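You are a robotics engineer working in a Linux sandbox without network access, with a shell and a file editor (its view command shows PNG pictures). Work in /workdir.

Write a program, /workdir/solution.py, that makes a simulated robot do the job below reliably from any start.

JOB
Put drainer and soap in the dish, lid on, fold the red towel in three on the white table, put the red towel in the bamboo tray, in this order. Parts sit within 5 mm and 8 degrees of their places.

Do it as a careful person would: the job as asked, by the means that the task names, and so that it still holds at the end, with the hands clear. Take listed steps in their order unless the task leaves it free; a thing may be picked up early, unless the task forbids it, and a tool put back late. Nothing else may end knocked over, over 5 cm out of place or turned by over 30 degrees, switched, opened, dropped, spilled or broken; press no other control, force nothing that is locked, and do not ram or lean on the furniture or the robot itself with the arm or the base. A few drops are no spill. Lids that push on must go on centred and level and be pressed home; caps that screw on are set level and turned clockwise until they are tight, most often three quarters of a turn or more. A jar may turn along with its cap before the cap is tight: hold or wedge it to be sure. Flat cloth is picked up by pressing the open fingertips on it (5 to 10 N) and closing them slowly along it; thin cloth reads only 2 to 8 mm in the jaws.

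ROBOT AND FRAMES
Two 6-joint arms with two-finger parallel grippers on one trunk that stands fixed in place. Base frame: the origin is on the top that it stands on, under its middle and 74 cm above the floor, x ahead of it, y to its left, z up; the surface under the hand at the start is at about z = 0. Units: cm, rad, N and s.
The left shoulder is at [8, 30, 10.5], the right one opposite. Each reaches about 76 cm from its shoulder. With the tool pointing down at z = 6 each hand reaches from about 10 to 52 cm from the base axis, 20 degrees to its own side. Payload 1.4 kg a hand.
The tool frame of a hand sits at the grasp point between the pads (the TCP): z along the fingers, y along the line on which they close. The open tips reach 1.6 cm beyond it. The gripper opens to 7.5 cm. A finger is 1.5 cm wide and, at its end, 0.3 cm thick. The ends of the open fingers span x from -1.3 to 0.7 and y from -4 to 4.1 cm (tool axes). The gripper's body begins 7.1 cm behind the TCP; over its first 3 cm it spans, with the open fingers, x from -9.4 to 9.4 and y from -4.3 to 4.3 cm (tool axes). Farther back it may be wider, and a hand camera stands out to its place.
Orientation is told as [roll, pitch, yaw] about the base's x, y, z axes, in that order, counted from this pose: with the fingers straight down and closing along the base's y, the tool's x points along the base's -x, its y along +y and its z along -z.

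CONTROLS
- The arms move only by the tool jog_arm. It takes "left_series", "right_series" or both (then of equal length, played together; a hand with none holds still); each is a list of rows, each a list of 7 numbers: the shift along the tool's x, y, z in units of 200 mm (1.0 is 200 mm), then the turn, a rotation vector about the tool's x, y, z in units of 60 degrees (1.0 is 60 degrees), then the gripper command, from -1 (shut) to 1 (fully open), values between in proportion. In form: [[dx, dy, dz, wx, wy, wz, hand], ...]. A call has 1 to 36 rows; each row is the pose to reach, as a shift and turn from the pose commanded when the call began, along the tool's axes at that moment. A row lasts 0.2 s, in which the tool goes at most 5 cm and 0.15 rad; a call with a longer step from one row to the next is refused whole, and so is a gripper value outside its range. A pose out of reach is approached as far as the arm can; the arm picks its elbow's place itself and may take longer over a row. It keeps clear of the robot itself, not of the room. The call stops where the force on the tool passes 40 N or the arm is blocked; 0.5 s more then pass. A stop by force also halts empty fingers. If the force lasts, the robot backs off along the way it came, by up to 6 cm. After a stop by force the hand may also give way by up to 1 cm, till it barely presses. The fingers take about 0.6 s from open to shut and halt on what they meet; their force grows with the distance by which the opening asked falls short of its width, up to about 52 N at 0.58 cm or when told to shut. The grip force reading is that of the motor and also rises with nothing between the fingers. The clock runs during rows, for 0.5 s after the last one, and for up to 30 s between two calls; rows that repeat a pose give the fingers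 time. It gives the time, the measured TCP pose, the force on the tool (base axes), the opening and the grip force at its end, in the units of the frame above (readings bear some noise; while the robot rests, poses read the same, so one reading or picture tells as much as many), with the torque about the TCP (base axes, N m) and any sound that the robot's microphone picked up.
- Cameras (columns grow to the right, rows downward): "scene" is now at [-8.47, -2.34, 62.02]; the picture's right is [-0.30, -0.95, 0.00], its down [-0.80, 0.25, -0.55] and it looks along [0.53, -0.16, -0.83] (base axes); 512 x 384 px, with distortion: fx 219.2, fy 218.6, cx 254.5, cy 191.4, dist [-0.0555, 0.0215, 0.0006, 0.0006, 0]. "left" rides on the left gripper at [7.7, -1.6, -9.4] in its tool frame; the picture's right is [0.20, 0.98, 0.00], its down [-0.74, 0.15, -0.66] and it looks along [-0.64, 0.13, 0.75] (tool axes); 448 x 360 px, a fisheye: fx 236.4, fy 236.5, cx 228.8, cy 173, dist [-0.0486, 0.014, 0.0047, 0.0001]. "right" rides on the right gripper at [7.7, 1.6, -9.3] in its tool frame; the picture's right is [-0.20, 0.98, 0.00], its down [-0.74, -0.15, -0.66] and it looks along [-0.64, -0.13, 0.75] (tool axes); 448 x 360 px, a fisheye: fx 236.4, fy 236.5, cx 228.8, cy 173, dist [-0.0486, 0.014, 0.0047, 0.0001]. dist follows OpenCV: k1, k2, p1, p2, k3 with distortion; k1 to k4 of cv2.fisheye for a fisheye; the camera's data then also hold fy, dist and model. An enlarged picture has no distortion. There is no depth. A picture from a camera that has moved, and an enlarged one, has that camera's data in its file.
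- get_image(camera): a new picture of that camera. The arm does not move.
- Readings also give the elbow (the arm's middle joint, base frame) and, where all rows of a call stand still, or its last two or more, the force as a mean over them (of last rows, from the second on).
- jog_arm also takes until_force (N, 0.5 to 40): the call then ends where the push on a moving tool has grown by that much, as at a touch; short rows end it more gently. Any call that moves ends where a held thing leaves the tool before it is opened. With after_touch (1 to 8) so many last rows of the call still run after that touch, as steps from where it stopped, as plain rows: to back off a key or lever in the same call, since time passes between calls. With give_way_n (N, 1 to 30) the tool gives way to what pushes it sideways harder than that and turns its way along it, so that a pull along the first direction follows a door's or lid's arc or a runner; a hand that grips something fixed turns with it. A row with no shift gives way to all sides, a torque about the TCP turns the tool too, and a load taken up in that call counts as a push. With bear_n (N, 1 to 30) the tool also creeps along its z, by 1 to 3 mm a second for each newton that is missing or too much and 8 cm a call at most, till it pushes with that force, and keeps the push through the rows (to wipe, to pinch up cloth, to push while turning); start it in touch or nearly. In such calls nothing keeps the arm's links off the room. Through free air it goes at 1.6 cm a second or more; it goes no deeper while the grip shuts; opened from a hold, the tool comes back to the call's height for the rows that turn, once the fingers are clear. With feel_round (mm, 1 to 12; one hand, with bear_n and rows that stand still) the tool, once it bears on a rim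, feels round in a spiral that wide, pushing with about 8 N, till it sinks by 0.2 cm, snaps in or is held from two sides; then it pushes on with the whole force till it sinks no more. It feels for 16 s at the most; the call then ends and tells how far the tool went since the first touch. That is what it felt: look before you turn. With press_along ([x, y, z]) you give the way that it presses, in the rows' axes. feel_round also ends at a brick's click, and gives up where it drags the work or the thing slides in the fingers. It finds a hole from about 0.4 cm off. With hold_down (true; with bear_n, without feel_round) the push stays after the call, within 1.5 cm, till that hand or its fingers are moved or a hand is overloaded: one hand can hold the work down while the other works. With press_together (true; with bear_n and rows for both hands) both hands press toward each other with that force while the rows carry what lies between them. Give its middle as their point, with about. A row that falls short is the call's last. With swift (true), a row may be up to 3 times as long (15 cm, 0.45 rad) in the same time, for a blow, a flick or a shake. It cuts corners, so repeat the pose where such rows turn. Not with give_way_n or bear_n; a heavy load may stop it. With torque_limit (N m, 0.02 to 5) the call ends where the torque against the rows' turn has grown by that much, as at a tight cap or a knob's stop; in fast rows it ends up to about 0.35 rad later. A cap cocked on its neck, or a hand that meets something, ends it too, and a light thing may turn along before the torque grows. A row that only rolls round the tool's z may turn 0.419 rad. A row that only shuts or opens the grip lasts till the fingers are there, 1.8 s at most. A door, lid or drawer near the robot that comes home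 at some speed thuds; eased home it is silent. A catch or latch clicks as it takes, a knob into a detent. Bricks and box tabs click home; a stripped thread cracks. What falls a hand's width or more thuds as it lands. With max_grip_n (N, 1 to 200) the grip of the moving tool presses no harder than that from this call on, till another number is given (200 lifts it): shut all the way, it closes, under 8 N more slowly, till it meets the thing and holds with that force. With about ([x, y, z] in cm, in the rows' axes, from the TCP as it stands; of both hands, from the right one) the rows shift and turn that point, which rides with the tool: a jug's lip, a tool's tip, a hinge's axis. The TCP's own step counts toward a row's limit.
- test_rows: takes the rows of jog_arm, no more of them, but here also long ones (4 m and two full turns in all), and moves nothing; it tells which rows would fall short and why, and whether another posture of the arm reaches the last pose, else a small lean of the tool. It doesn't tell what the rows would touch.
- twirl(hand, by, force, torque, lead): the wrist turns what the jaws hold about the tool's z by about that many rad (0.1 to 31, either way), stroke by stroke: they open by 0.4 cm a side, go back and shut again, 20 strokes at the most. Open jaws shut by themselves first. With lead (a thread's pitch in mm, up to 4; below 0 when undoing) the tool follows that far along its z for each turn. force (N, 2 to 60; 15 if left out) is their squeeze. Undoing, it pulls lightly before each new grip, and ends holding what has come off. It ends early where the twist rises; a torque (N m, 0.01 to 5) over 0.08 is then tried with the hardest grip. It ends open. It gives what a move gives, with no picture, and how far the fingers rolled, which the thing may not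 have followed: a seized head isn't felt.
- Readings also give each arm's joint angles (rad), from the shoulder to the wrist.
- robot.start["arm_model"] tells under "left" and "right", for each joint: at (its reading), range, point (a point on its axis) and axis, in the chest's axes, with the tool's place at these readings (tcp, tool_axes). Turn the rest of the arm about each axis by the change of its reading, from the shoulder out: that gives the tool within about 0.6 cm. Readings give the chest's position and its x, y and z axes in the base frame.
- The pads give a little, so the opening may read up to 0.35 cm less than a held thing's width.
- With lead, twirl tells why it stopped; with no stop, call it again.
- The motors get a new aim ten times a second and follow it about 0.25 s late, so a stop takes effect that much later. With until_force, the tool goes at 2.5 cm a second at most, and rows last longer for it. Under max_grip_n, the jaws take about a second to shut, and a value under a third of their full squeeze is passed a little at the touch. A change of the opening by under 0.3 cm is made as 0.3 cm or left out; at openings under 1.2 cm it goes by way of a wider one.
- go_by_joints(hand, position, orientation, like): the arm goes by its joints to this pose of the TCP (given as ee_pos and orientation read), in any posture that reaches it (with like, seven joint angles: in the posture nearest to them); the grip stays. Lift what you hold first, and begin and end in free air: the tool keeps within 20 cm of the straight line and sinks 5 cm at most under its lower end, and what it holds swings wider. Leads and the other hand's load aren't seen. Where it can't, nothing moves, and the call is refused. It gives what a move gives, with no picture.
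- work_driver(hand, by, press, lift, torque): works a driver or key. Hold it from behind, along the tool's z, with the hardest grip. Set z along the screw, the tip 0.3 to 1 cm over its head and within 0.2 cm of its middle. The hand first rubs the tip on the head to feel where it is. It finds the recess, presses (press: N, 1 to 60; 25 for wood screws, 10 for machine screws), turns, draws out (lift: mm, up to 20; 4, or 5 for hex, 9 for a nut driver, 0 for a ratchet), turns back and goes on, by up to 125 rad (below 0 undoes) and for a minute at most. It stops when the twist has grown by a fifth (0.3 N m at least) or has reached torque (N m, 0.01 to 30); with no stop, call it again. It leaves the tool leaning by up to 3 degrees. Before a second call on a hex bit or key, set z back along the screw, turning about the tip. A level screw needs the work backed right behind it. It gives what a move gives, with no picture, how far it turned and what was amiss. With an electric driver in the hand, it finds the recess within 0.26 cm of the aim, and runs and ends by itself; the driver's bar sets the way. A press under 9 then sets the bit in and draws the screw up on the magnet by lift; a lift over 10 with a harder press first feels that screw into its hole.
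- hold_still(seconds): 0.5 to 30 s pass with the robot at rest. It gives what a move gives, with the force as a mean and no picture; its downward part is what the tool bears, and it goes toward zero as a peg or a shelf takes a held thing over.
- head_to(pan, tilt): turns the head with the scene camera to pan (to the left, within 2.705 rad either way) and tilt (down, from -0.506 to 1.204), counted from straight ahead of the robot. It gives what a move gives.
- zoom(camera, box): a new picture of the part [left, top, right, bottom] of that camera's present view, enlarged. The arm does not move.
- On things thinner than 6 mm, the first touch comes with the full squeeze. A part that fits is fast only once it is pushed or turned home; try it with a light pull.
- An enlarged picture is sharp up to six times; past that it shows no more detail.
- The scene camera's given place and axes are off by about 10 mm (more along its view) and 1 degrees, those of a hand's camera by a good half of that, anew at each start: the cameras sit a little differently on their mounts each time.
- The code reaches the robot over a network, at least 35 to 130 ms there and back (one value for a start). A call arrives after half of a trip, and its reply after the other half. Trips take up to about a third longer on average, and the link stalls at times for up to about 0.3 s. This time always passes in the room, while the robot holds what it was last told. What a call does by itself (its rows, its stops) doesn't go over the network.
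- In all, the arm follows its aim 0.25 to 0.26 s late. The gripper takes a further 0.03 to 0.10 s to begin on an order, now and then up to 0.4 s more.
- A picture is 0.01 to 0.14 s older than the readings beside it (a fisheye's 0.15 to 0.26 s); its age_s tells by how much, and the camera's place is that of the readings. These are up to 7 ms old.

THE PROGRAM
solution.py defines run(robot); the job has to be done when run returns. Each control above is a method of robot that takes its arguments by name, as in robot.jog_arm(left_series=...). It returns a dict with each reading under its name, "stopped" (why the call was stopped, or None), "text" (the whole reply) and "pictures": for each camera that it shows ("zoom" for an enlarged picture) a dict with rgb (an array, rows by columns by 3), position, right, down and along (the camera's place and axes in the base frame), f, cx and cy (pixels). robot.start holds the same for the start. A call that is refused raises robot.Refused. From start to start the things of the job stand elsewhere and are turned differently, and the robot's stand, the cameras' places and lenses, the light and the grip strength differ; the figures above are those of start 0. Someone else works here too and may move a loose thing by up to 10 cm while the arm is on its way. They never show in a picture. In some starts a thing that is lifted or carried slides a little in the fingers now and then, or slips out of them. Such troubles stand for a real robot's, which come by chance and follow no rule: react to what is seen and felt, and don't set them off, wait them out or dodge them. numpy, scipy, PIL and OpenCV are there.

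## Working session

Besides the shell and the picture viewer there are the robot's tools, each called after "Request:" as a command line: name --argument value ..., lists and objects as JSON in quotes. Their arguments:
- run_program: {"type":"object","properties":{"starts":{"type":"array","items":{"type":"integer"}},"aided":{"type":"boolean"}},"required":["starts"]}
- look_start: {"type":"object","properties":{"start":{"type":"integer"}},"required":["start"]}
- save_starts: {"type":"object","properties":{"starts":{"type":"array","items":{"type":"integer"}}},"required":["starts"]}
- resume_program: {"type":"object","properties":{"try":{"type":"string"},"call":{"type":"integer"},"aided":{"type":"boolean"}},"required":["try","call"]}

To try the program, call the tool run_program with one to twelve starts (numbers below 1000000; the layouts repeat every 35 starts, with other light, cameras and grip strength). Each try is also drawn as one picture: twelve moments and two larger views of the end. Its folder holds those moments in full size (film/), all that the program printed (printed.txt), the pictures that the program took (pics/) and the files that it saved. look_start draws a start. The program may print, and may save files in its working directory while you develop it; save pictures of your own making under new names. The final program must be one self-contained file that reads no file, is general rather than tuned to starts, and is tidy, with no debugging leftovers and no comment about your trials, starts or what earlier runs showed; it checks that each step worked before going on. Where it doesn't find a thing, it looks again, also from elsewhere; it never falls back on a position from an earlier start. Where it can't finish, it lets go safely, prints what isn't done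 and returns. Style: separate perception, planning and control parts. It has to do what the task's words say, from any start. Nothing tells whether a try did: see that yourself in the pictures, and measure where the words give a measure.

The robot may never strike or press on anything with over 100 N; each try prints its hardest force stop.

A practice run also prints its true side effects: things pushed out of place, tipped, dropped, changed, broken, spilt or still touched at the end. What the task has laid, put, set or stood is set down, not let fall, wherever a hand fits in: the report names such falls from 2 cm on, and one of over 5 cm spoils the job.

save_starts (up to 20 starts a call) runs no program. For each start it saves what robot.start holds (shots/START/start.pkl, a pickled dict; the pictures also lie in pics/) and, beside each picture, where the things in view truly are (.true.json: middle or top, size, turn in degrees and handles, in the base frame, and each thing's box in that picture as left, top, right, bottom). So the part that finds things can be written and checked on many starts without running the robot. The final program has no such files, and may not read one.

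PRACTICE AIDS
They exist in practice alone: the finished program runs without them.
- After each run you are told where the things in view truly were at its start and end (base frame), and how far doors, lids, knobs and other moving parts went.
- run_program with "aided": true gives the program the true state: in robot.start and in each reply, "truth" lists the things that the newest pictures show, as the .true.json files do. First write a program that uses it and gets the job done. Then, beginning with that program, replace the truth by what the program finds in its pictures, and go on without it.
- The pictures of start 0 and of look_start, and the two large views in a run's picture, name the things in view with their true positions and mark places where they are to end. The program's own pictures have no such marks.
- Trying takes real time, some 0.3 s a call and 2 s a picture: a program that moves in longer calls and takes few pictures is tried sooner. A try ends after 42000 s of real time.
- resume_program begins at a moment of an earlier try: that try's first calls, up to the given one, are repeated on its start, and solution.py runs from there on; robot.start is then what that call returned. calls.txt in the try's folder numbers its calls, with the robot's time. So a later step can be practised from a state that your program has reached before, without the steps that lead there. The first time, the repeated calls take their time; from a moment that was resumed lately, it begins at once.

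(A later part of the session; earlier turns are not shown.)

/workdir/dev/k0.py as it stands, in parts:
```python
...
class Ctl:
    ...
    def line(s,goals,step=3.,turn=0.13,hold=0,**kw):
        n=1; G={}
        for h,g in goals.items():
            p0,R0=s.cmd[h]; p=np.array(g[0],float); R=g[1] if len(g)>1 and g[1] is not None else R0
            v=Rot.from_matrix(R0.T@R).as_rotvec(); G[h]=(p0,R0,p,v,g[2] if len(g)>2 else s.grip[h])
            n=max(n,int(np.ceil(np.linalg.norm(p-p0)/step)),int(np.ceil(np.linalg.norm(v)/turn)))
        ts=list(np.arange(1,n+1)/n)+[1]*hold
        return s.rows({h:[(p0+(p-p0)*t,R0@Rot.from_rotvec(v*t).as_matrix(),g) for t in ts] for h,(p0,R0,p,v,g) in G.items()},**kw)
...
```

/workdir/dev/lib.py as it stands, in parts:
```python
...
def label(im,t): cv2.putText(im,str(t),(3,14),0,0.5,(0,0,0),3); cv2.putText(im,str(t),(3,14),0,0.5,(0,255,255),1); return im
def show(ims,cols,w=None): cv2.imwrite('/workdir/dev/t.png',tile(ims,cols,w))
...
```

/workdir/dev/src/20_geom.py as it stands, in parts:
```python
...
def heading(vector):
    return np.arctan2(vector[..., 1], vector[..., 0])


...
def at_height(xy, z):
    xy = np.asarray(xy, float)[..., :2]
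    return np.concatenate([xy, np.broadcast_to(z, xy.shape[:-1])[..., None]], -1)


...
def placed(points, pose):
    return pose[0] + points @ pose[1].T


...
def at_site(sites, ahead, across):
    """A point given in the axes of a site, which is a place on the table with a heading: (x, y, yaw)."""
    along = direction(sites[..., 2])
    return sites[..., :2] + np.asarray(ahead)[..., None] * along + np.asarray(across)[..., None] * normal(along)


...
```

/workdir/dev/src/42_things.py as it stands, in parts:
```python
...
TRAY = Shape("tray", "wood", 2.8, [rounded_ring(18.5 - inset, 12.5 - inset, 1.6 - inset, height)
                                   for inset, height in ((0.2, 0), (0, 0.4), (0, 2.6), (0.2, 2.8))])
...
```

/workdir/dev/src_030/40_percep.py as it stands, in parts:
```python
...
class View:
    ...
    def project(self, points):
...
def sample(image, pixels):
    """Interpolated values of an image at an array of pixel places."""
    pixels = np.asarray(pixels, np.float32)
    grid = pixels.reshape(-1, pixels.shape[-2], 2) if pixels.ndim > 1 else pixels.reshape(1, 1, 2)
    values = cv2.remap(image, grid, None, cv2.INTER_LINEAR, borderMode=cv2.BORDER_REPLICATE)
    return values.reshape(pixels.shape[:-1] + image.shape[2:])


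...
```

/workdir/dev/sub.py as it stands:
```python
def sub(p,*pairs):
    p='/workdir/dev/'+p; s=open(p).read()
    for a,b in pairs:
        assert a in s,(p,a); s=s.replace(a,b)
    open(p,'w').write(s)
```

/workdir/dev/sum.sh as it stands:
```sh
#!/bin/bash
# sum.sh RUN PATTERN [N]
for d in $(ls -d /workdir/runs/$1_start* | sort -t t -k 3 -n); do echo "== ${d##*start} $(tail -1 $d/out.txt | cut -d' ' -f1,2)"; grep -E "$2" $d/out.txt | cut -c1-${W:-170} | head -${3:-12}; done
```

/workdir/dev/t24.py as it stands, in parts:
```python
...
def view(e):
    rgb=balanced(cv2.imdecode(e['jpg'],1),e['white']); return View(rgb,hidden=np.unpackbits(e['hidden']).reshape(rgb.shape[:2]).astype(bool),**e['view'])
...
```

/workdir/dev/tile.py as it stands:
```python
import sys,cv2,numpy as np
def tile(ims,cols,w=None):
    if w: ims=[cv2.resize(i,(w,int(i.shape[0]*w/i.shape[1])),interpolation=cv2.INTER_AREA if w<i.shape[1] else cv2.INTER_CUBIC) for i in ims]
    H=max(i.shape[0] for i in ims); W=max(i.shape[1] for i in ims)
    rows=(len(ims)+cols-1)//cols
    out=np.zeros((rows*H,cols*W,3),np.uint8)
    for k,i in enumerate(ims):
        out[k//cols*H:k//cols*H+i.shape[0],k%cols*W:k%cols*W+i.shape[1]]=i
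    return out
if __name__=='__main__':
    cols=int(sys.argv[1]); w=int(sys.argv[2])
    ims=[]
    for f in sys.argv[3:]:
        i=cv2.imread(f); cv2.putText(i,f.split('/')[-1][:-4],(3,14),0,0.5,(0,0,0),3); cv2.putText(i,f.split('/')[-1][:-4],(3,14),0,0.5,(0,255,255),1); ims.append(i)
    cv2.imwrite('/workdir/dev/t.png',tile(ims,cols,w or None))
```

```bash
cd /workdir/dev/src; cat 62_job_towel.py; cat ../spy.py
```

```text
# ======================================================================================================================
# The job: the towel
# ======================================================================================================================

class Sliding:
    """Slides the tray about by its rim, and back to where it stood."""

    def __init__(self, workplace):
        self.place, self.arms, self.eyes, self.scene = workplace, workplace.arms, workplace.eyes, workplace.scene
        self.home = None

    def slide(self, hand, grip, poses):
        if self.home is None:
            self.home = berth_of(poses[0])
        note('slide', hand, grip[0], np.arccos(-grip[1][2, 2]), berth_of(poses[0]), berth_of(poses[-1]))
        self.place.travel(hand, reaching(hand, raised(compose(poses[0], grip), HOVER + 1), 0.3), OPEN)
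        seen = fit_by_hand(self.eyes.look(hand), TRAY, {TRAY: poses[0]}, 2.0, FIRST_SIGHT)
        for height in (2.2, 0.0):
            self.arms.settle({hand: (*raised(compose(seen, grip), height), RIM_OPENING)})
        self.arms.set_jaws([hand], 0.0, max_grip_n=200)
        try:
            self.pull(hand, placed(grip[0], seen) - placed(grip[0], poses[0]), poses)
        finally:
            self.arms.go({hand: self.arms.pose(hand)})
            self.arms.set_jaws([hand], RIM_OPENING)
            self.arms.go({hand: within_reach(hand, raised(self.arms.pose(hand), HOVER + 1))}, shift=1.5)

    def pull(self, hand, offset, poses):
        """Takes the tray along these poses, the held side just off the table; the arm's readings are off by `offset`."""
        grip = compose(inverted((poses[0][0] + offset, poses[0][1])), self.arms.pose(hand))
        note('rim', self.arms.width(hand), grip[0])
        keep_hands(self.eyes, [hand], 'rim')
        if abs(self.arms.width(hand) - RIM_WIDTH) > 0.7:
            raise Failed("the fingers did not close on the tray's rim")
        path = [compose((pose[0] + offset + 0.5 * UP, pose[1]), grip) for pose in poses]
        played = self.arms.follow({hand: self.arms.leading(hand, [within_reach(hand, pose) for pose in path])}, shift=2.0, turn=0.07, ease=True)
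        self.scene.poses[TRAY] = poses[-1]
        note('slid', self.arms.pose(hand)[0] - path[-1][0], rotation_vector(self.arms.pose(hand)[1] @ path[-1][1].T), self.arms.width(hand), self.arms.reading[hand + '_wrist_force'])
        keep_hands(self.eyes, [hand], 'slid')
        if not played:
            raise Failed("the tray has slipped or caught")
        self.arms.settle({hand: raised(path[-1], -0.5)})

    def put_back(self):
        """Tells whether the tray stands where it stood."""
        for _ in range(6):
            if self.home is None:
                break
            error = berth_of(self.scene.poses[TRAY]) - self.home
            note('tray off', error[:2], np.degrees(wrap(error[2], np.pi)))
            if distance(error, (0, 0)) < 2.0 and abs(wrap(error[2], np.pi)) < 0.12:
                self.home = None
                break
            path = tray_path(self.scene, self.home)
            slide = path is not None and plan_slide(self.scene, path)
            if not slide:
                break
            try:
                self.slide(*slide)
            except Failed as reason:
                note('failed', reason)
            self.place.survey((TRAY,))
        return self.home is None


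class Folding:
    """Spreads the towel, folds it in three and lays it in the tray."""

    def __init__(self, workplace, sliding):
        self.place, self.arms, self.eyes, self.scene = workplace, workplace.arms, workplace.eyes, workplace.scene
        self.sliding = sliding
        self.hold, self.yaw, self.head, self.folded = None, 0.0, None, None

    def run(self):
        """Looks at the towel and does whatever it needs next, until it lies folded in the tray."""
        for _ in range(12):
            towel = self.look()
            if towel.outside(self.scene.poses[TRAY]) < 0.3:
                return
            try:
                self.advance(towel)
            except Failed as reason:
                note('failed', reason)
                self.let_go()
        raise Failed("the towel does not lie folded in the tray")

    def advance(self, towel):
        if self.folded is not None and towel.is_stack():
            return self.stow(towel)
        move, self.folded = plan_fold(towel, self.scene), None
        return self.fold(move) if move else self.spread(towel)

    def look(self):
        self.place.survey((), (TRAY, LID))
        self.scene.poses[DISH] = standing(self.scene.poses[LID][0], yaw_of(self.scene.poses[LID]))
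        if len(self.scene.cloth) < 10:
            raise Failed("the towel is nowhere to be seen")
        middle = (self.scene.cloth.min(0) + self.scene.cloth.max(0)) / 2
        view = self.eyes.enlarge("scene", self.eyes.look("scene"), middle + (self.scene.cloth - middle) * 1.35)
        towel, self.head = Towel(view, middle), view.position
        keep_towel(view, towel)
        return towel

    def spread(self, towel):
        move = plan_spread(towel, self.scene)
        if move is None:
            raise Failed("the towel's corners are out of reach")
        self.take(move)
        self.stroke(move.site, SPREAD)
        self.release(0.0)

    def lower_edge(self, site, reach):
        marks = at_height(at_site(site, *(np.array([[-1, -1, 1, 1], [-1, 1, -1, 1]]) * [[reach + 5], [reach + 14]])), 0.0)
        return lower_edge(self.eyes.enlarge("scene", self.eyes.look("scene"), marks), site, reach)

    def fold(self, move):
        """Lets the hanging towel's lower edge settle on the table, then lays the rest to and fro over it."""
        self.take(move)
        for _ in range(3):
            self.stroke(move.site, TOUCH_DOWN, FIRST_LAYER + ZIGZAG)
            edge = self.lower_edge(move.site, 7.0)
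            if edge is not None:
                self.stroke(edge, FIRST_LAYER, ZIGZAG)
                settled = self.lower_edge(edge, 3.0)
                self.stroke(edge if settled is None else settled, ZIGZAG)
                self.folded = self.yaw + np.pi
                return self.release(0.5)
        raise Failed("the towel's lower edge does not lie straight")

    def stow(self, towel):
        """Lays the folded towel in the tray or, if that is out of reach, fetches it."""
        middle, along, _, width = towel.box()
        move, slide = plan_stow(np.array([*middle, self.folded + wrap(along + np.pi / 2 - self.folded, np.pi), width - 0.5]), self.scene)
        if slide:
            return self.sliding.slide(*slide)
        self.take(move)
        self.stroke(move.site, LAY_IN)
        self.release(0.5, 6.0)

    def take(self, move):
        """Pinches the cloth up with each hand; a hand that comes up empty tries again."""
        pinches = dict(move.pinches)
        for hand, pinch in pinches.items():
            note('pinch', hand, pinch.spot, np.arccos(-pinch.rot[2, 2]), pinch.cost)
            self.place.travel(hand, inverse(hand, *hover_pose(hand, pinch, CLOTH_HOVER)), OPEN)
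        self.hold, self.yaw = move.hold, move.yaw
        for tries_left in (2, 1, 0):
            self.arms.settle({hand: (*hover_pose(hand, pinch, 3.0 + pinch.nip.rise / 2), pinch.nip.opening) for hand, pinch in pinches.items()})
            pinches = {hand: self.aimed(hand, pinch) for hand, pinch in pinches.items()}
            self.press(pinches)
            note('pressed', {hand: (tip_of(self.arms.pose(hand)) - at_height(pinch.spot, 0), self.arms.reading[hand + '_wrist_force']) for hand, pinch in pinches.items()})
            keep_hands(self.eyes, pinches, 'pressed')
            self.arms.set_jaws(pinches, 0.0)
            self.arms.follow({hand: [hover_pose(hand, pinch, height) for height in (1.0, LIFTED)] for hand, pinch in pinches.items()}, shift=2.5)
            note('lifted', {hand: self.arms.width(hand) for hand in pinches})
            keep_hands(self.eyes, pinches, 'lifted')
            pinches = {hand: pinch for hand, pinch in pinches.items() if self.arms.width(hand) < (pinch.nip if tries_left else AT_EDGE).thickness}
            if not pinches:
                return
        raise Failed("the fingers get no hold of the towel")

    def aimed(self, hand, pinch):
        """The pinch, moved to where the hand's own camera shows its place on the cloth."""
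        view = self.eyes.look(hand)
        if pinch.nip is AT_STACK:
            tip, score = find_end(view, pinch.corner)
        else:
            tip, _, score = find_corner(view, pinch.corner.tip, pinch.corner.inward, reach=3.0 + pinch.nip.rise / 3)
            note('flat', hand, tip - pinch.corner.tip)
            tip = seen_twice(tip, view.position, pinch.corner.tip, self.head, pinch.nip.rise)
        note('aimed', hand, tip - pinch.corner.tip, score)
        if score < 0.45:
            raise Failed("the towel is not where it was seen")
        if score < 0.75:
            return pinch
        return replace(pinch, corner=replace(pinch.corner, tip=tip), spot=pinch.spot + tip - pinch.corner.tip)

    def press(self, pinches):
        """Sets the open fingers on the cloth; at a stack, the outer one slides under its edge before they press."""
        paths = {}
        for hand, pinch in pinches.items():
            above = self.arms.overshoot(hand, hover_pose(hand, pinch, pinch.nip.height + 1.2))
            touching = within_reach(hand, raised(above, -1.2))
            paths[hand] = [above, above, touching, pressing(hand, touching, 4.0 if pinch.nip.slide else pinch.nip.press)]
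        self.arms.follow(paths, shift=1.1, max_grip_n=200)
        goals = {hand: slid_under(hand, pinch, self.arms.pose(hand)) for hand, pinch in pinches.items() if pinch.nip.slide}
        if goals:
            self.arms.settle(goals, shift=0.8)
            self.arms.go({hand: pressing(hand, self.arms.aim[hand], pinches[hand].nip.press) for hand in goals})

    def stroke(self, site, legs, later=()):
        """Plays the legs of a stroke at a site, in postures from which the later ones can follow."""
        paths = plan_stroke(self.hold, self.arms.aim, self.yaw, site, [*legs, *later], rigid_things(self.scene))
        if paths is None:
            raise Failed("the arms cannot lay the towel there")
        self.yaw = site[2]
        for leg in paths[:len(legs)]:
            played = self.arms.follow({hand: self.arms.leading(hand, path) for hand, path in leg.items()}, shift=4.0, ease=True)
            keep_scene(self.eyes, site, 'leg')
            if not played or min(map(self.arms.width, leg)) < AT_EDGE.thickness:
                raise Failed("the towel has slipped or caught")

    def release(self, ahead, opening=5.0):
        """Opens the fingers while moving on by this share of the opening, so that none drags the cloth back, and lifts them."""
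        hands, self.hold = list(self.hold.grips), None
        self.arms.follow({hand: [(*within_reach(hand, pose), opening) for pose in withdrawal(self.arms.aim[hand], self.yaw, ahead * opening)]
                          for hand in hands})
        keep_hands(self.eyes, hands, 'released')

    def let_go(self):
        """After a mishap: lays down whatever the fingers still hold, as flat as it will go."""
        if self.hold is None:
            return
        if max(tip_of(self.arms.pose(hand))[2] for hand in self.hold.grips) > 8:
            self.hold = replace(self.hold, hanging=LOOSE, landing=LOOSE)
            for site in spread_sites(self.scene)[::25]:
                paths = plan_stroke(self.hold, self.arms.aim, self.yaw, site, SPREAD, rigid_things(self.scene))
                if paths and all(self.arms.follow(leg, shift=4.0, ease=True) for leg in paths):
                    break
        self.release(0.0)
import os, pickle, time
class Spy:
    """dev only: logs every call."""
    def __init__(s, robot):
        s._r = robot; s.start = robot.start; s.Refused = robot.Refused; s.log = []; s.last = robot.start; s.t0 = time.time(); s.t = robot.start['time']
        s.out = open('out.txt', 'w'); s.truths = {t['name']: t for t in robot.start.get('truth', [])}
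        global SPY; SPY = s
    def __getattr__(s, name):
        f = getattr(s._r, name)
        def g(**kw):
            r = f(**kw); s.last = r; s.t = r.get('time', s.t)
            for t in r.get('truth', []): s.truths[t['name']] = t
            s.log.append((len(s.log) + 1, name, kw, {**r, 'pictures': {c: {**p, 'rgb': cv2.imencode('.jpg', p['rgb'], [cv2.IMWRITE_JPEG_QUALITY, 93, cv2.IMWRITE_JPEG_SAMPLING_FACTOR, cv2.IMWRITE_JPEG_SAMPLING_FACTOR_444])[1]} for c, p in r.get('pictures', {}).items()}}))
            odd = [l for l in r['text'].split('\n') if 'out of reach' in l]
            if r.get('stopped') or odd: note('!', name, (r.get('stopped') or '')[:110], odd or '')
            return r
        return g
    def save(s): pickle.dump((s.start, s.log), open('log.pkl', 'wb'))
    def truth(s, key): return next((t for n, t in s.truths.items() if key in n), None)
SPY = None
def _fmt(a):
    if isinstance(a, np.ndarray): return str(np.round(a, 2).tolist()).replace(' ', '')
    if isinstance(a, (float, np.floating)): return '%.2f' % a
    if isinstance(a, dict): return '{' + ','.join(f'{k}:{_fmt(v)}' for k, v in a.items()) + '}'
    if isinstance(a, (list, tuple)): return '[' + ','.join(_fmt(v) for v in a) + ']'
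    return str(a)
def note(*a):
    if SPY is None: print(*map(_fmt, a)); return
    print(len(SPY.log), '%.0fs/%.0f' % (SPY.t, time.time() - SPY.t0), *map(_fmt, a), file=SPY.out, flush=True)
def start_number(): return int(os.getcwd().split('start')[-1].split('_')[0])
def guarded(f):
    def run(robot):
        import traceback
        robot = Spy(robot)
        try: f(robot)
        except Exception as e: note('CRASH' if not isinstance(e, Failed) else 'FAILED', traceback.format_exc()[-700:])
        finally: robot.save()
    return run
def keep_fit(view, shape, pose, hidden):
    im = np.ascontiguousarray((np.clip(view.rgb, 0, 1) * 255).astype(np.uint8)[..., ::-1]); hid = view.hidden | hidden
    im[hid] = im[hid] * 0.7 + np.array([60, 0, 0]); im = cv2.resize(im, None, fx=1.5, fy=1.5, interpolation=cv2.INTER_CUBIC)
    for p in view.project(placed(outline(view, shape, pose), pose)) * 1.5 + 0.25:
        if np.all(np.abs(p) < 3000): cv2.circle(im, tuple((p * 16).astype(int).tolist()), 16, (0, 0, 255), -1, cv2.LINE_AA, 4)
    cv2.imwrite(f'{len(SPY.log):03d}_{shape.name}.jpg', im, [cv2.IMWRITE_JPEG_QUALITY, 80])
def true_thing(shape):
    key = {'soap': 'soap bar'}.get(shape.name, shape.name)
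    return next((t for n, t in SPY.truths.items() if key in n and 'inside' not in n and 'goal' not in n), None)
def truth_error(shape):
    t, d = true_thing(shape), true_thing(DISH)
    if t is None or d is None: return None
    e = (np.array(t['centre']) - d['centre']) @ turn_about(2, np.radians(d['yaw']))
    return [*e[:2], t['centre'][2] - shape.height / 2, wrap(t['yaw'] - d['yaw'], 180), t['tilt']]
def _u8(view): return np.ascontiguousarray((np.clip(view.rgb, 0, 1) * 255).astype(np.uint8)[..., ::-1])
def _save(tag, im): cv2.imwrite(f'{len(SPY.log):03d}_{tag}.jpg', im, [cv2.IMWRITE_JPEG_QUALITY, 85])
def towel_truth(tag):
    t = SPY.truth('towel')
    if t: note('T', tag, np.round(t['own_corners'], 1), t['lies_open'], t['top_z'])
def keep_towel(view, towel):
    im = _u8(view)
    for c in towel.corners:
        p = view.project(at_height(c.tip - 1.5 * direction(c.inward), 0.3)).astype(int); cv2.putText(im, '%d' % (c.quality * 100), (int(p[0]) - 8, int(p[1]) + 4), 0, 0.5, (255, 0, 0), 1)
    for e in towel.likely_edges()[:1]: cv2.polylines(im, [view.project(at_height([c.tip for c in e], 0.3)).astype(np.int32)], False, (0, 255, 255), 1, cv2.LINE_AA)
    _save('towel', im); note('towel', towel.box(), towel.area, len(towel.open_edges()), towel.is_stack()); towel_truth('look')
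def keep_hands(eyes, hands, tag):
    for h in hands: _save(f'{tag}_{h}', _u8(eyes.look(h)))
def keep_scene(eyes, site, tag):
    if not hasattr(keep_scene, 'whole'): keep_scene.whole = eyes.look('scene')
    P = [at_height(at_site(site, a, b), 0) for a in (-15, 15) for b in (-18, 18)] + [eyes.arms.pose(h)[0] for h in HANDS if eyes.arms.opening[h] < 1]
    _save(tag, _u8(eyes.enlarge('scene', keep_scene.whole, np.array(P)))); towel_truth(tag)
```

```bash
cd /workdir/dev; cat src/52_plan_parts.py; cat exp/p1.py exp/p3.py; cat lib.py | head -50; cat t45.py
```

```text
# ======================================================================================================================
# Planning: moving the parts
# ======================================================================================================================

@dataclass(frozen=True)
class Handling:
    """How a part is handled.

    It is held at `hold_height` with the tips `depth` farther on; its foot is carried at `carry_height`, or at
    `over_dish`, and lined up at `last_check`. `widths` tells its width for each turn of the hand, in degrees.
    """
    hold_height: float
    depth: float
    carry_height: float
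    over_dish: float
    last_check: float
    widths: dict


HANDLING = {DRAINER: Handling(0.95, 0.35, 3.0, 3.2, 2.2, {0: 5.2, 180: 5.2}),
            SOAP: Handling(1.2, 0.48, 3.2, 3.4, 2.7, {0: 4.0, 180: 4.0, 90: 6.2, 270: 6.2}),
            LID: Handling(5.8, 1.0, 3.0, 5.4, 2.0, dict.fromkeys(range(0, 360, 15), 2.0))}
HOVER = 3.2
ABOVE_RIM = DISH.height + 0.3


@dataclass
class Transfer:
    """One hand's way of taking a part to a goal. `grip` is the tool's pose in the part's frame."""
    shape: Shape
    hand: str
    grip: tuple
    width: float
    goal: tuple
    into_dish: bool
    scene: Scene

    @property
    def opening(self):
        return min(self.width + 2.6, OPEN)


class Grips:
    """All the ways of holding a part, as tool poses in the part's frame."""

    def __init__(self, shape):
        handling = HANDLING[shape]
        yaws, tilts = np.array(list(itertools.product(handling.widths, np.arange(-0.825, 0.83, 0.075)))).T
        self.widths = np.array([handling.widths[yaw] for yaw in yaws])
        self.rots = tool_axes(np.radians(yaws), tilts)
        self.tcps = tcp_for(handling.hold_height * UP + handling.depth * self.rots[..., 2], self.rots)
        self.cost = 2 * np.abs(tilts) + 1.5 * (self.widths > 6)

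    def costs(self, hand, pose, lift, obstacles):
        """For each grip, how awkward it is with the part at this pose and up to `lift` above; infinite if it can't be."""
        tcps, rots = placed(self.tcps, pose), pose[1] @ self.rots
        allowed = obstacles.clearance(hand, (tcps + lift * UP, rots), 0.0, room=0.04) > 0.5
        for width in np.unique(self.widths):
            pick = allowed & (self.widths == width)
            allowed[pick] = obstacles.clearance(hand, (tcps[pick], rots[pick]), min(width + 2.6, OPEN)) > 0.1
        joints = inverse(hand, tcps, rots)
        cost = 3 * np.maximum(0.25 - joint_room(joints), 0) + 0.08 * joints[:, 5] ** 2
        for farther in (1.0, 2.2):
            cost += 0.4 * (joint_room(inverse(hand, tcps + at_height(farther * direction(bearing(hand, tcps)), lift), rots)) < 0.02)
        return np.where(allowed, cost, np.inf)


def footprint(shape, pose, margin=0.3):
    """Spheres along the lower edge of a thing, for one pose or an array of them."""
    ring = at_height(square_grid((0, 0), 1, 0.5).reshape(-1, 2) * (shape.half - 0.5), 0.5)
    return pose[0][..., None, :] + ring @ np.swapaxes(pose[1], -1, -2), np.full(len(ring), 0.5 + margin)


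def carry_path(shape, hand, grip, start, goal, scene, most_lean=0.0):
    """Tool poses that take a held part, level and low, from one pose to another, or None."""
    obstacles = Obstacles(scene, without=(shape,))
    vias = np.vstack([(start[0] + goal[0])[:2] / 2, square_grid((30, 0), 60, 4.0).reshape(-1, 2)])
    lengths = distance(vias, start[0]) + distance(vias, goal[0])
    vias = vias[np.argsort(lengths)][np.sort(lengths) < lengths[0] + 30]
    turn = wrap(yaw_of(goal) - yaw_of(start))
    for extra, via in itertools.product((0.0, 5.0), vias):
        height = HANDLING[shape].carry_height + extra
        counts = [int(distance(via, end[0]) / 2.5) + 2 for end in (start, goal)]
        places = resample([at_height(point, height) for point in (start[0], via, goal[0])], counts)
        places = np.vstack([at_height(start[0], height), places, goal[0]])
        for end in (start[0], goal[0]):
            places[:-1, 2] = np.maximum(places[:-1, 2], end[2] - 0.3 * np.maximum(distance(places[:-1], end) - 11, 0))
        if table_margin(scene.table, places).min() < 2:
            continue
        along = np.linspace(0, 1, len(places))
        for by, power, lean in itertools.product((turn, turn - 2 * np.pi * np.sign(turn)), (1.0, 2.5, 0.4),
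                                                 np.arange(0, most_lean + 1e-6, 0.06)):
            rots = turn_about(2, yaw_of(start) + by * along ** power)
            poses = leaning(hand, (places + rots @ grip[0] + lean * shape.half[0] * UP, rots @ grip[1]), lean)
            joints = inverse(hand, *poses)
            if joint_room(joints).min() > 0.03 and np.abs(np.diff(joints, axis=0)).max() < 1.2:
                feet = footprint(shape, (places, rots))
                if min(obstacles.gap(*feet).min(), body_gap(feet[0]).min() + 1.5, obstacles.arm_gap(hand, joints, 0).min() - 0.5) > 0:
                    return list(zip(*poses))
    return None


def spare_places(shape, scene, near):
    """Free places on the table for a part, the nearest first."""
    places = square_grid((30, 0), 60, 4.0).reshape(-1, 2)
    radius = np.linalg.norm(shape.half) + 1.5
    gaps = Obstacles(scene, without=(shape,)).gap(at_height(places, 0.0)[:, None], np.array([radius]))
    places = places[(gaps > 0) & (table_margin(scene.table, places) > radius) & (body_gap(places) > radius)]
    return places[np.argsort(distance(places, scene.poses[shape][0]) + 0.6 * distance(places, near))]


def plan_transfer(shape, scene, into_dish):
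    """The way to move a part, if need be with the hand brushing the towel; or None."""
    scenes = (replace(scene, cloth=scene.cloth * [1, 1, share] - (1 - share) * UP) for share in (1.0, 0.6, 0.2))
    return next(filter(None, (transfer_among(shape, flatter, into_dish) for flatter in scenes)), None)


def beside_dish(shape, scene):
    """What is in the way of a hand that holds this part within the dish's rim."""
    return Obstacles(scene, without=[shape] + [other for other in (DISH, DRAINER, SOAP) if scene.in_dish(other)])


def transfer_among(shape, scene, into_dish):
    """The way to put a part in the dish or, if that is not wanted or can't be done in one go, to a place from which it can."""
    grips, start, seat = Grips(shape), scene.poses[shape], scene.seat(shape)
    at_seat, elsewhere = beside_dish(shape, scene), Obstacles(scene, without=(shape,))
    at_start = at_seat if scene.in_dish(shape) else elsewhere
    seats = [(seat[0], turn_about(2, turn) @ seat[1]) for turn in (0, np.pi)]
    picks = {hand: grips.costs(hand, start, HOVER, at_start) + grips.cost for hand in HANDS}
    lift = HANDLING[shape].over_dish - SEAT[shape]
    puts = {(hand, k): grips.costs(hand, seats[k], lift, at_seat) for hand in HANDS for k in (0, 1)}

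    lifted = (at_height(start[0], HANDLING[shape].over_dish if distance(start[0], seat[0]) < 12 else 0.0), start[1])

    def best_of(options, into_dish):
        ranked = sorted(((cost[index], index, hand, goal) for hand, goal, cost in options
                         for index in np.argsort(cost)[:3] if np.isfinite(cost[index])), key=lambda option: option[0])
        for _, index, hand, goal in ranked[:5]:
            grip = grips.tcps[index], grips.rots[index]
            height = HANDLING[shape].over_dish if into_dish else HANDLING[shape].carry_height
            if carry_path(shape, hand, grip, lifted, (at_height(goal[0], height), goal[1]), scene):
                return Transfer(shape, hand, grip, grips.widths[index], goal, into_dish, scene)
        return None

    transfer = into_dish and best_of([(hand, seats[k], picks[hand] + cost + 0.15 * abs(wrap(yaw_of(seats[k]) - yaw_of(start))))
                                      for (hand, k), cost in puts.items()], True)
    if transfer:
        return transfer
    finishes = {hand: np.minimum(puts[hand, 0], puts[hand, 1]) + grips.cost for hand in HANDS}
    if not into_dish:
        finishes = {hand: np.minimum(cost, 10) for hand, cost in finishes.items()}
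    if not (np.isfinite(list(picks.values())).any() and np.isfinite(list(finishes.values())).any()):
        return None
    for places in np.array_split(spare_places(shape, scene, seat[0])[:90:2], 3):
        options = []
        for xy, turn in itertools.product(places, np.radians(np.arange(-150, 181, 30))):
            goal = standing(xy, yaw_of(start) + turn)
            costs = {hand: grips.costs(hand, goal, HOVER + 2, elsewhere) for hand in HANDS}
            after = min((costs[hand] + finishes[hand]).min() for hand in HANDS) + 0.03 * distance(xy, start[0])
            options += [(hand, goal, picks[hand] + costs[hand] + after) for hand in HANDS]
        transfer = best_of(options, False)
        if transfer:
            return transfer
    return None


def room_round(shape, scene, shifts=np.zeros(3)):
    """The gap, seen from above, between a part and the other things; also for each of an array of shifts of the part."""
    position, rot = scene.poses[shape]
    return Obstacles(scene, without=(shape,)).gap(*footprint(shape, (at_height(position, -20.0) + shifts, rot), 0.0))


def plan_nudge(shape, scene):
    """The hand, the orientation of its shut fingers, and the shift by which they draw a part into the clear."""
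    top = raised(scene.poses[shape], shape.height)[0]
    shifts = at_height(np.concatenate([length * direction(np.radians(np.arange(0, 360, 20))) for length in (3, 5, 8)]), 0.0)
    rooms = np.array([room_round(shape, scene, share * shifts) for share in np.linspace(0, 1, 5)])
    cost = hinge(3.5 - rooms[-1]) + 3 * hinge(np.minimum(rooms[0], 0.5) - rooms.min(0)) + 0.1 * distance(shifts, (0, 0))
    cost += hinge(6 - np.minimum(table_margin(scene.table, top + shifts), body_gap(top + shifts)))
    obstacles, options = Obstacles(scene, without=(DISH, DRAINER, SOAP)), []
    for hand, tilt, roll in itertools.product(HANDS, np.arange(0, 1.01, 0.1), (0.0, -0.8, 0.8)):
        rot = tool_axes(bearing(hand, top) + roll, tilt, bearing(hand, top))
        gaps = [obstacles.clearance(hand, (tcp_for(tips, rot), rot), 0.0, room=0.12)
                for tips in np.broadcast_arrays(top + HOVER * UP, top, top + shifts)]
        reach = distance(top + shifts, arm_base(hand))
        total = cost + tilt + 0.3 * abs(roll) + 0.3 * (hinge(reach - 42) + hinge(18 - reach))
        total = np.where(np.min(gaps, 0) > 0, total, np.inf)
        options.append((total.min(), hand, rot, shifts[total.argmin()]))
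    best = min(options, key=lambda option: option[0])
    if not np.isfinite(best[0]):
        raise Failed(f"no hand can move the {shape.name}")
    return best[1:]


def lined_up(tool, part, dish, height):
    """The tool's pose that brings the held part square over the dish; all three poses are as one picture shows them."""
    local = compose(inverted(dish), part)
    level = turn_about(2, yaw_of(dish))
    spin = -wrap(yaw_of(local), np.pi)
    lean = np.cross(local[1][:, 2], UP)
    lean *= max(1 - 0.06 / max(np.linalg.norm(lean), 1e-6), 0)
    turn = level @ turn_about(2, spin) @ rotation_matrix(lean) @ level.T
    return part[0] + level @ (height * UP - local[0]) + turn @ (tool[0] - part[0]), turn @ tool[1]


def lowest_tip(tool):
    """The height of the lowest corner of the fingertips."""
    return placed(FINGER[:3], tool)[:, 2].min()
@guarded
def run(robot):
    place=Workplace(robot); place.begin(); place.survey((TRAY, DISH, LID, SOAP, DRAINER)); Assembly(place).run()
    note('DONE', [truth_error(s) for s in Assembly.ORDER])
class Dropping(Assembly):
    def carry(self, shape, goal):
        if shape in self.todo:
            self.todo.remove(shape); r = self.rng
            off = r.uniform(1.5, 8.5) * direction(heading(self.held_pose()[0] - goal[0]) + r.uniform(-0.5, 0.5))
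            super().carry(shape, (goal[0] + at_height(off, 0), turn_about(2, r.uniform(-0.5, 0.5)) @ goal[1]))
            self.arms.set_jaws([self.held.hand], OPEN); self.arms.set_jaws([self.held.hand], 0.0) if shape is not LID else None
            self.release(); raise Failed(f'DROPPED {shape.name} {off}')
        super().carry(shape, goal)
@guarded
def run(robot):
    place=Workplace(robot); place.begin(); place.survey(THINGS); A = Dropping(place); n = start_number()
    A.rng = np.random.default_rng(n); A.todo = [] if n < 140 else [[DRAINER, SOAP], [DRAINER, LID], [SOAP, LID]][n % 3]
    try: A.run()
    finally: note('PARTS', [truth_error(s) for s in Assembly.ORDER])
import glob,pickle,json,sys,os
sys.path.insert(0,'/workdir/dev')
for _f in sorted(glob.glob('/workdir/dev/'+os.environ.get('SRC','src')+'/*.py')): exec(compile(open(_f).read(),_f,'exec'))
from tile import tile
np.set_printoptions(precision=2,suppress=True,linewidth=170)
def note(*a): pass
def shot(n):
    s=pickle.load(open(f'/workdir/shots/{n}/start.pkl','rb')); s['truth']=json.load(open(f'/workdir/shots/{n}/pics/000_scene.true.json'))['things']; return s
def rpose(r,h): return np.array(r[h+'_ee_pos']),Rotation.from_euler('xyz',r[h+'_orientation']).as_matrix()@DOWN
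def bgr(v): return np.ascontiguousarray(v.rgb[...,::-1])
def dots(im,P,c=(0,255,255),r=1):
    for p in np.reshape(P,(-1,2)):
        if np.all(np.abs(p)<5000): cv2.circle(im,tuple((p*16).astype(int).tolist()),int(r*16),c,-1,cv2.LINE_AA,4)
def poly(im,P,c=(0,255,255),closed=True): cv2.polylines(im,[(np.clip(P,-3000,3000)*16).astype(np.int32)],closed,c,1,cv2.LINE_AA,4)
def label(im,t): cv2.putText(im,str(t),(3,14),0,0.5,(0,0,0),3); cv2.putText(im,str(t),(3,14),0,0.5,(0,255,255),1); return im
def show(ims,cols,w=None): cv2.imwrite('/workdir/dev/t.png',tile(ims,cols,w))
def runlog(d):
    st,log=pickle.load(open(f'/workdir/runs/{d}/log.pkl','rb'))
    for e in log:
        for p in e[-1].get('pictures',{}).values():
            if p['rgb'].ndim<3: p['rgb']=cv2.imdecode(p['rgb'],1)
    return st,log
def u8(v): return np.ascontiguousarray((np.clip(v.rgb,0,1)*255).astype(np.uint8)[...,::-1])
def find(T,key): return next((t for t in T if key in t['name'] and 'inside' not in t['name']),None)
def keep_fit(*a): pass
def truth_error(s): return None
exec(open('/workdir/dev/lib.py').read())
import re
R=[]
for d in sorted(glob.glob('/workdir/runs/030_start*')):
    lines=open(d+'/out.txt').read().split('\n')
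    if not any(' slide ' in l for l in lines): continue
    st,log=runlog(d.split('/')[-1])
    class A:
        reading=st; opening={h:OPEN for h in HANDS}
        def pose(s,h): return rpose(s.reading,h)
        def width(s,h): return s.reading[h+'_width']
        def joints(s,h): return np.delete(s.reading[h+'_joint angles'],2)
    a=A(); eyes=Eyes(a); done=0
    for l in lines:
        if ' slide ' not in l: continue
        w=l.split(); n=int(w[0]); h=w[3]; tcp=np.array(eval(w[4])); b=np.array(eval(w[6]))
        for e in log[done:n+2]:
            if 'left_ee_pos' in e[-1]: a.reading=e[-1]
            a.opening={k:OPEN if a.width(k)>7.3 else 0 for k in HANDS}
            if e[1]=='get_image' and e[2]['camera'] in HANDS: view=eyes.develop(e[2]['camera'],e[-1]['pictures'][e[2]['camera']]); T=e[-1].get('truth',[])
        done=n+2
        R.append(dict(name=d[-2:]+'_%d'%n,view=view,tool=a.pose(h),tray=standing(b,b[2]-np.pi/2),tcp=tcp,h=h,tilt=float(w[5])))
pickle.dump(R,open('/workdir/dev/rims.pkl','wb')); ims=[]
for r in R:
    im=u8(r['view']); ring=rounded_ring(18.5,12.5,1.6,2.8); ring=resample(np.vstack([ring,ring[:1]]),[12]*len(ring)); P=placed(ring,r['tray']); dots(im,r['view'].project(P[r['view'].sees(P)])); ims.append(label(im,r['name']+r['h']+str(r['tilt'])))
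show(ims,5,330); print(len(R))
```

```bash
cd /workdir/dev; cat > t46.py <<'E'
exec(open('/workdir/dev/lib.py').read())
R=pickle.load(open('rims.pkl','rb'))
def find_rim(view, site, reach=3.0):
    ahead, across = np.meshgrid(np.arange(-reach - 0.6, reach + 0.61, 0.1), np.arange(-3, 3.1, 0.25))
    pixels = view.project(at_height(at_site(site, ahead, across), TRAY.height))
    known = sample((~view.hidden).astype(np.float32), pixels) > 0.9
    rgb = sample(view.rgb, pixels)
    warmth = np.clip(1 - rgb[..., 2] / (rgb[..., 0] + 0.02), 0.1, 0.45)
    profile = (warmth * known).sum(0) / np.maximum(known.sum(0), 1)
    fall = np.convolve(profile, np.append(-np.ones(6), np.ones(6)) / 6, "valid")
    return ahead[0, 6 + fall.argmax()] - 0.05, fall.max(), rgb, known
ims=[]
for r in R:
    tip=r['tcp']; loc=tip[:2]; ax=np.argmin(TRAY.half-np.abs(loc)); out=np.zeros(3); out[ax]=np.sign(loc[ax]); p=at_height(loc,0); p[ax]=out[ax]*TRAY.half[ax]
    site=np.append(placed(p,r['tray'])[:2],heading(r['tray'][1]@out))
    o,s,rgb,known=find_rim(r['view'],site)
    im=cv2.resize((np.clip(rgb*np.where(known,1,0.3)[...,None],0,1)*255).astype(np.uint8)[...,::-1].copy(),(73*2,100)); x=int((o+3.6)*20+1); cv2.line(im,(x,70),(x,100),(0,0,255))
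    ims.append(label(im,'%s %.1f %.2f'%(r['name'][:2],o,s)))
show(ims,9,146)
E
python3 t46.py
```

```text
(no output)
```

View /workdir/dev/t.png

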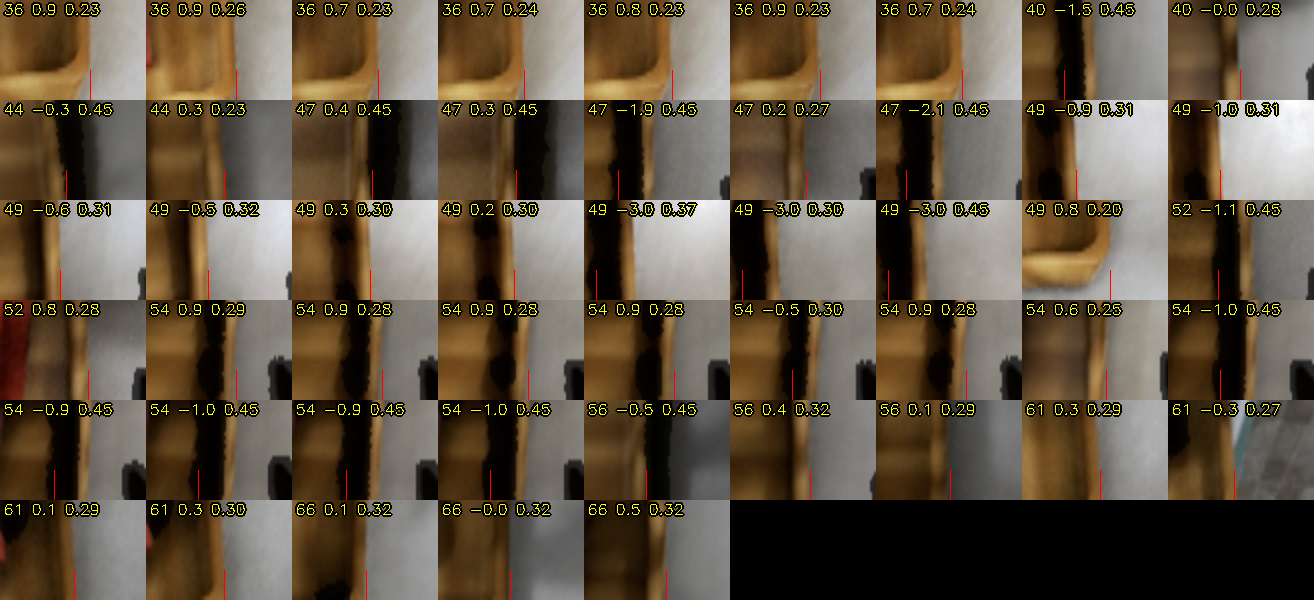

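```bash
cd /workdir/dev; python3 - <<'E'
from sub import sub
sub('t46.py',('''    known = sample((~view.hidden).astype(np.float32), pixels) > 0.9
    rgb = sample(view.rgb, pixels)
    warmth = np.clip(1 - rgb[..., 2] / (rgb[..., 0] + 0.02), 0.1, 0.45)
    profile = (warmth * known).sum(0) / np.maximum(known.sum(0), 1)
    fall = np.convolve(profile, np.append(-np.ones(6), np.ones(6)) / 6, "valid")
    return ahead[0, 6 + fall.argmax()] - 0.05, fall.max(), rgb, known''','''    rgb = sample(view.rgb, pixels); known=np.ones(rgb.shape[:2],bool)
    red, _, blue = np.moveaxis(rgb, -1, 0)
    wood = np.flatnonzero((blue < 0.68 * red - 0.04).mean(0) > 0.5)
    return ahead[0, wood.max()] , len(wood), rgb, known'''))
E
python3 t46.py
```

```text
(no output)
```

View /workdir/dev/t.png

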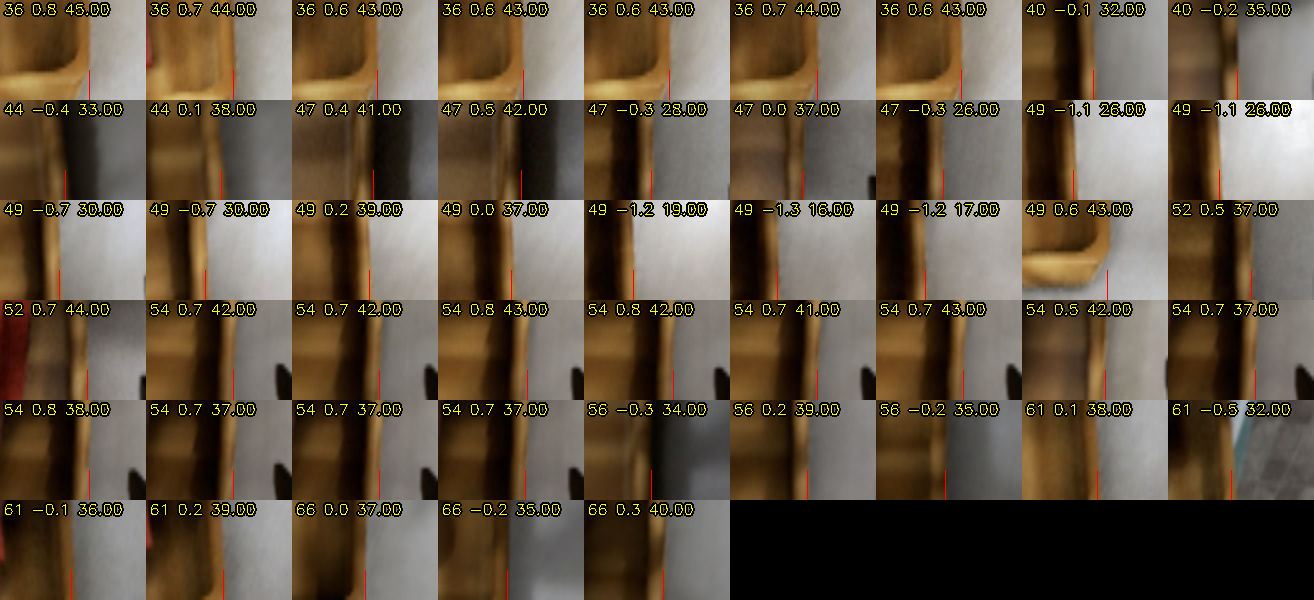

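```bash
cd /workdir/dev; W=170 ./sum.sh 030 ' rim | slid |tray off' 14 | cut -c1-170 | head -120
```

```text
== 36 301 350s/934
163 194s/542 rim 0.81 [17.72,8.7,2.96]
165 198s/551 slid [-0.02,1.73,-0.66] [0.06,0.02,0.05] 0.78 [6.30,2.10,-2.20]
205 243s/701 tray off [-18.62,-23.43] -46.30
210 250s/711 rim 0.78 [17.74,8.54,2.64]
212 255s/732 slid [-0.71,-2.35,-0.66] [-0.06,0.07,-0.11] 0.81 [-12.60,-5.00,-2.50]
220 262s/748 tray off [-1.25,-4.41] -6.46
225 268s/757 rim 0.78 [17.76,8.78,2.7]
227 272s/771 slid [0.06,-1.45,-0.61] [-0.02,0.04,-0.07] 0.78 [-15.00,-5.70,-2.50]
235 279s/785 tray off [-0.56,-3.06] -4.63
240 286s/794 rim 0.78 [17.77,8.73,2.68]
242 290s/806 slid [0.07,-1.1,-0.57] [-0.01,0.03,-0.06] 0.78 [-8.30,-3.60,-3.50]
250 297s/817 tray off [-0.56,-2.69] -4.84
255 304s/828 rim 0.78 [17.79,8.66,2.67]
257 308s/838 slid [0.06,-0.89,-0.58] [-0.02,0.03,-0.05] 0.78 [-9.00,-2.10,-3.20]
== 40 224 269s/770
162 197s/553 rim 0.78 [-0.1,12.15,2.87]
164 202s/562 slid [-0.24,0.54,-0.09] [0.03,-0.0,0.04] 0.78 [3.00,-0.60,-1.60]
203 249s/720 tray off [-10.11,-8.13] -45.62
208 257s/731 rim 0.78 [-0.32,12.0,2.8]
210 262s/752 slid [0.44,-0.16,-0.4] [-0.01,-0.01,-0.04] 0.78 [-8.10,0.00,-2.50]
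218 269s/765 tray off [0.33,-0.83] -0.10
== 44 226 276s/760
164 205s/519 rim 0.79 [0.0,11.97,2.92]
166 211s/532 slid [-0.37,0.11,-0.5] [0.0,0.02,-0.01] 0.77 [-5.30,-1.00,-4.00]
205 257s/709 tray off [6.96,-8.5] 46.94
210 265s/720 rim 0.77 [-0.0,11.98,2.95]
212 269s/742 slid [0.33,-0.45,-0.31] [-0.02,-0.03,0.06] 0.79 [-3.90,-4.40,-1.70]
220 276s/755 tray off [0.22,1.12] 3.51
== 47 265 317s/832
165 198s/506 rim 0.00 [3.15,-11.82,4.14]
188 223s/549 rim 0.78 [-0.01,12.12,2.9]
190 230s/561 slid [-0.61,0.44,-0.1] [0.01,0.01,0.05] 0.78 [3.10,1.10,-1.00]
229 277s/734 tray off [-8.11,-1.03] -55.68
234 286s/746 rim 0.78 [-0.19,12.14,2.81]
236 292s/779 slid [0.68,0.05,-0.09] [0.01,-0.02,-0.06] 0.78 [-4.50,-0.60,-1.90]
244 299s/794 tray off [2.51,1.08] -3.91
249 306s/804 rim 0.78 [-0.05,12.19,3.01]
251 310s/814 slid [0.59,0.24,-0.38] [0.01,-0.02,-0.04] 0.78 [5.40,0.60,-1.60]
259 317s/827 tray off [1.3,0.38] -2.35
== 49 334 428s/1099
174 220s/570 rim 0.85 [3.68,11.81,3.6]
176 225s/579 slid [1.58,1.36,-0.34] [0.04,-0.03,0.08] 0.78 [5.80,1.90,-1.20]
200 254s/624 rim 0.88 [0.09,11.71,2.68]
202 258s/633 slid [1.09,0.97,-0.22] [0.03,-0.05,0.06] 0.78 [2.80,0.50,-0.30]
241 307s/828 tray off [-8.26,-24.27] -26.87
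246 316s/843 rim 0.00 [3.83,12.83,5.16]
253 324s/856 tray off [-8.29,-24.28] -26.83
258 332s/868 rim 0.95 [3.95,12.09,2.91]
260 336s/884 slid [1.12,-0.47,0.65] [0.02,-0.06,-0.08] 0.78 [-6.70,-4.90,-1.20]
268 344s/908 tray off [1.99,-2.28] -5.60
273 353s/927 rim 0.85 [4.11,11.49,3.68]
275 357s/944 slid [0.73,-0.39,-0.27] [0.02,-0.05,-0.06] 0.78 [8.00,1.00,0.20]
283 366s/962 tray off [2.72,-1.65] -5.24
288 374s/978 rim 0.92 [0.7,11.81,3.4]
== 52 244 263s/729
182 193s/510 rim 0.78 [-0.11,11.95,2.85]
184 198s/520 slid [-0.67,-0.11,-0.32] [-0.0,0.02,0.02] 0.78 [3.40,-0.10,-1.40]
223 243s/675 tray off [-15.82,-3.17] -46.87
228 251s/687 rim 0.83 [-0.24,11.81,2.84]
230 257s/714 slid [-1.52,-0.09,-0.34] [-0.01,0.07,-0.02] 0.78 [-6.30,-0.40,-2.10]
238 263s/725 tray off [-1.44,-0.06] -1.65
== 54 314 351s/940
227 249s/659 rim 0.81 [-0.58,-11.53,2.45]
229 256s/671 slid [-1.37,0.33,-0.48] [-0.01,0.05,0.05] 0.78 [2.70,0.20,2.60]
268 301s/836 tray off [3.17,-19.89] -68.42
273 308s/850 rim 0.81 [-0.88,-12.12,2.51]
275 315s/881 slid [-1.27,-0.09,-0.58] [-0.03,0.06,-0.03] 0.78 [-2.80,-1.20,-2.10]
283 322s/894 tray off [-3.03,-1.39] -2.47
288 328s/903 tray off [-3.03,-1.39] -2.48
293 333s/913 tray off [-3.03,-1.39] -2.46
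298 339s/921 tray off [-3.02,-1.39] -2.47
303 345s/929 tray off [-3.03,-1.39] -2.46
== 56 238 280s/799
176 205s/569 rim 0.78 [0.18,-11.91,3.04]
178 212s/582 slid [-0.25,0.13,-0.51] [0.01,0.01,-0.05] 0.78 [4.60,1.10,-1.40]
217 258s/734 tray off [-8.89,0.12] 80.52
222 265s/746 rim 0.78 [6.92,-12.04,2.91]
224 272s/784 slid [0.18,-0.24,-0.48] [-0.01,0.0,0.03] 0.78 [-7.10,1.40,-3.20]
232 280s/795 tray off [-0.04,-0.97] 3.26
== 59 197 222s/669
== 61 299 383s/1125
207 270s/784 rim 0.79 [17.93,8.81,2.65]
209 277s/798 slid [-0.64,-0.16,-0.46] [0.01,0.01,0.04] 0.78 [4.00,3.30,-1.00]
248 323s/975 tray off [-39.49,-14.21] -9.87
253 331s/987 rim 0.79 [18.5,8.81,2.52]
255 338s/1022 slid [-2.69,-1.25,-0.47] [-0.04,0.1,-0.05] 0.78 [-9.30,-4.30,2.70]
263 345s/1040 tray off [-3.34,-1.96] -4.68
268 352s/1052 rim 0.80 [18.08,8.82,2.47]
270 357s/1067 slid [-1.15,-0.3,-0.42] [0.0,0.04,-0.04] 0.78 [-8.20,-4.30,-0.80]
278 364s/1080 tray off [-1.97,-0.86] -3.39
283 371s/1093 rim 0.79 [17.96,8.94,2.91]
285 376s/1107 slid [-0.88,-0.29,-0.47] [0.0,0.03,-0.03] 0.78 [-9.10,-5.00,-2.90]
293 383s/1121 tray off [-1.46,-0.51] -2.46
== 66 241 283s/828
164 195s/546 rim 0.78 [18.01,8.66,2.85]
166 202s/558 slid [0.07,0.68,-0.34] [0.0,0.0,0.07] 0.78 [-7.40,0.10,-3.00]
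205 245s/726 tray off [-13.52,-22.57] -79.35
210 252s/737 rim 0.78 [17.94,8.56,3.01]
212 259s/770 slid [-1.05,-1.65,-0.53] [-0.04,0.06,-0.09] 0.78 [-8.20,-2.30,-3.20]
220 265s/783 tray off [-1.13,-3.75] -5.39
225 272s/795 rim 0.78 [11.0,12.11,2.97]
227 276s/809 slid [-0.34,-0.6,-0.39] [-0.0,0.01,-0.05] 0.78 [-7.20,-2.30,-2.40]
235 283s/823 tray off [0.16,-1.56] -3.29
== 103 
```

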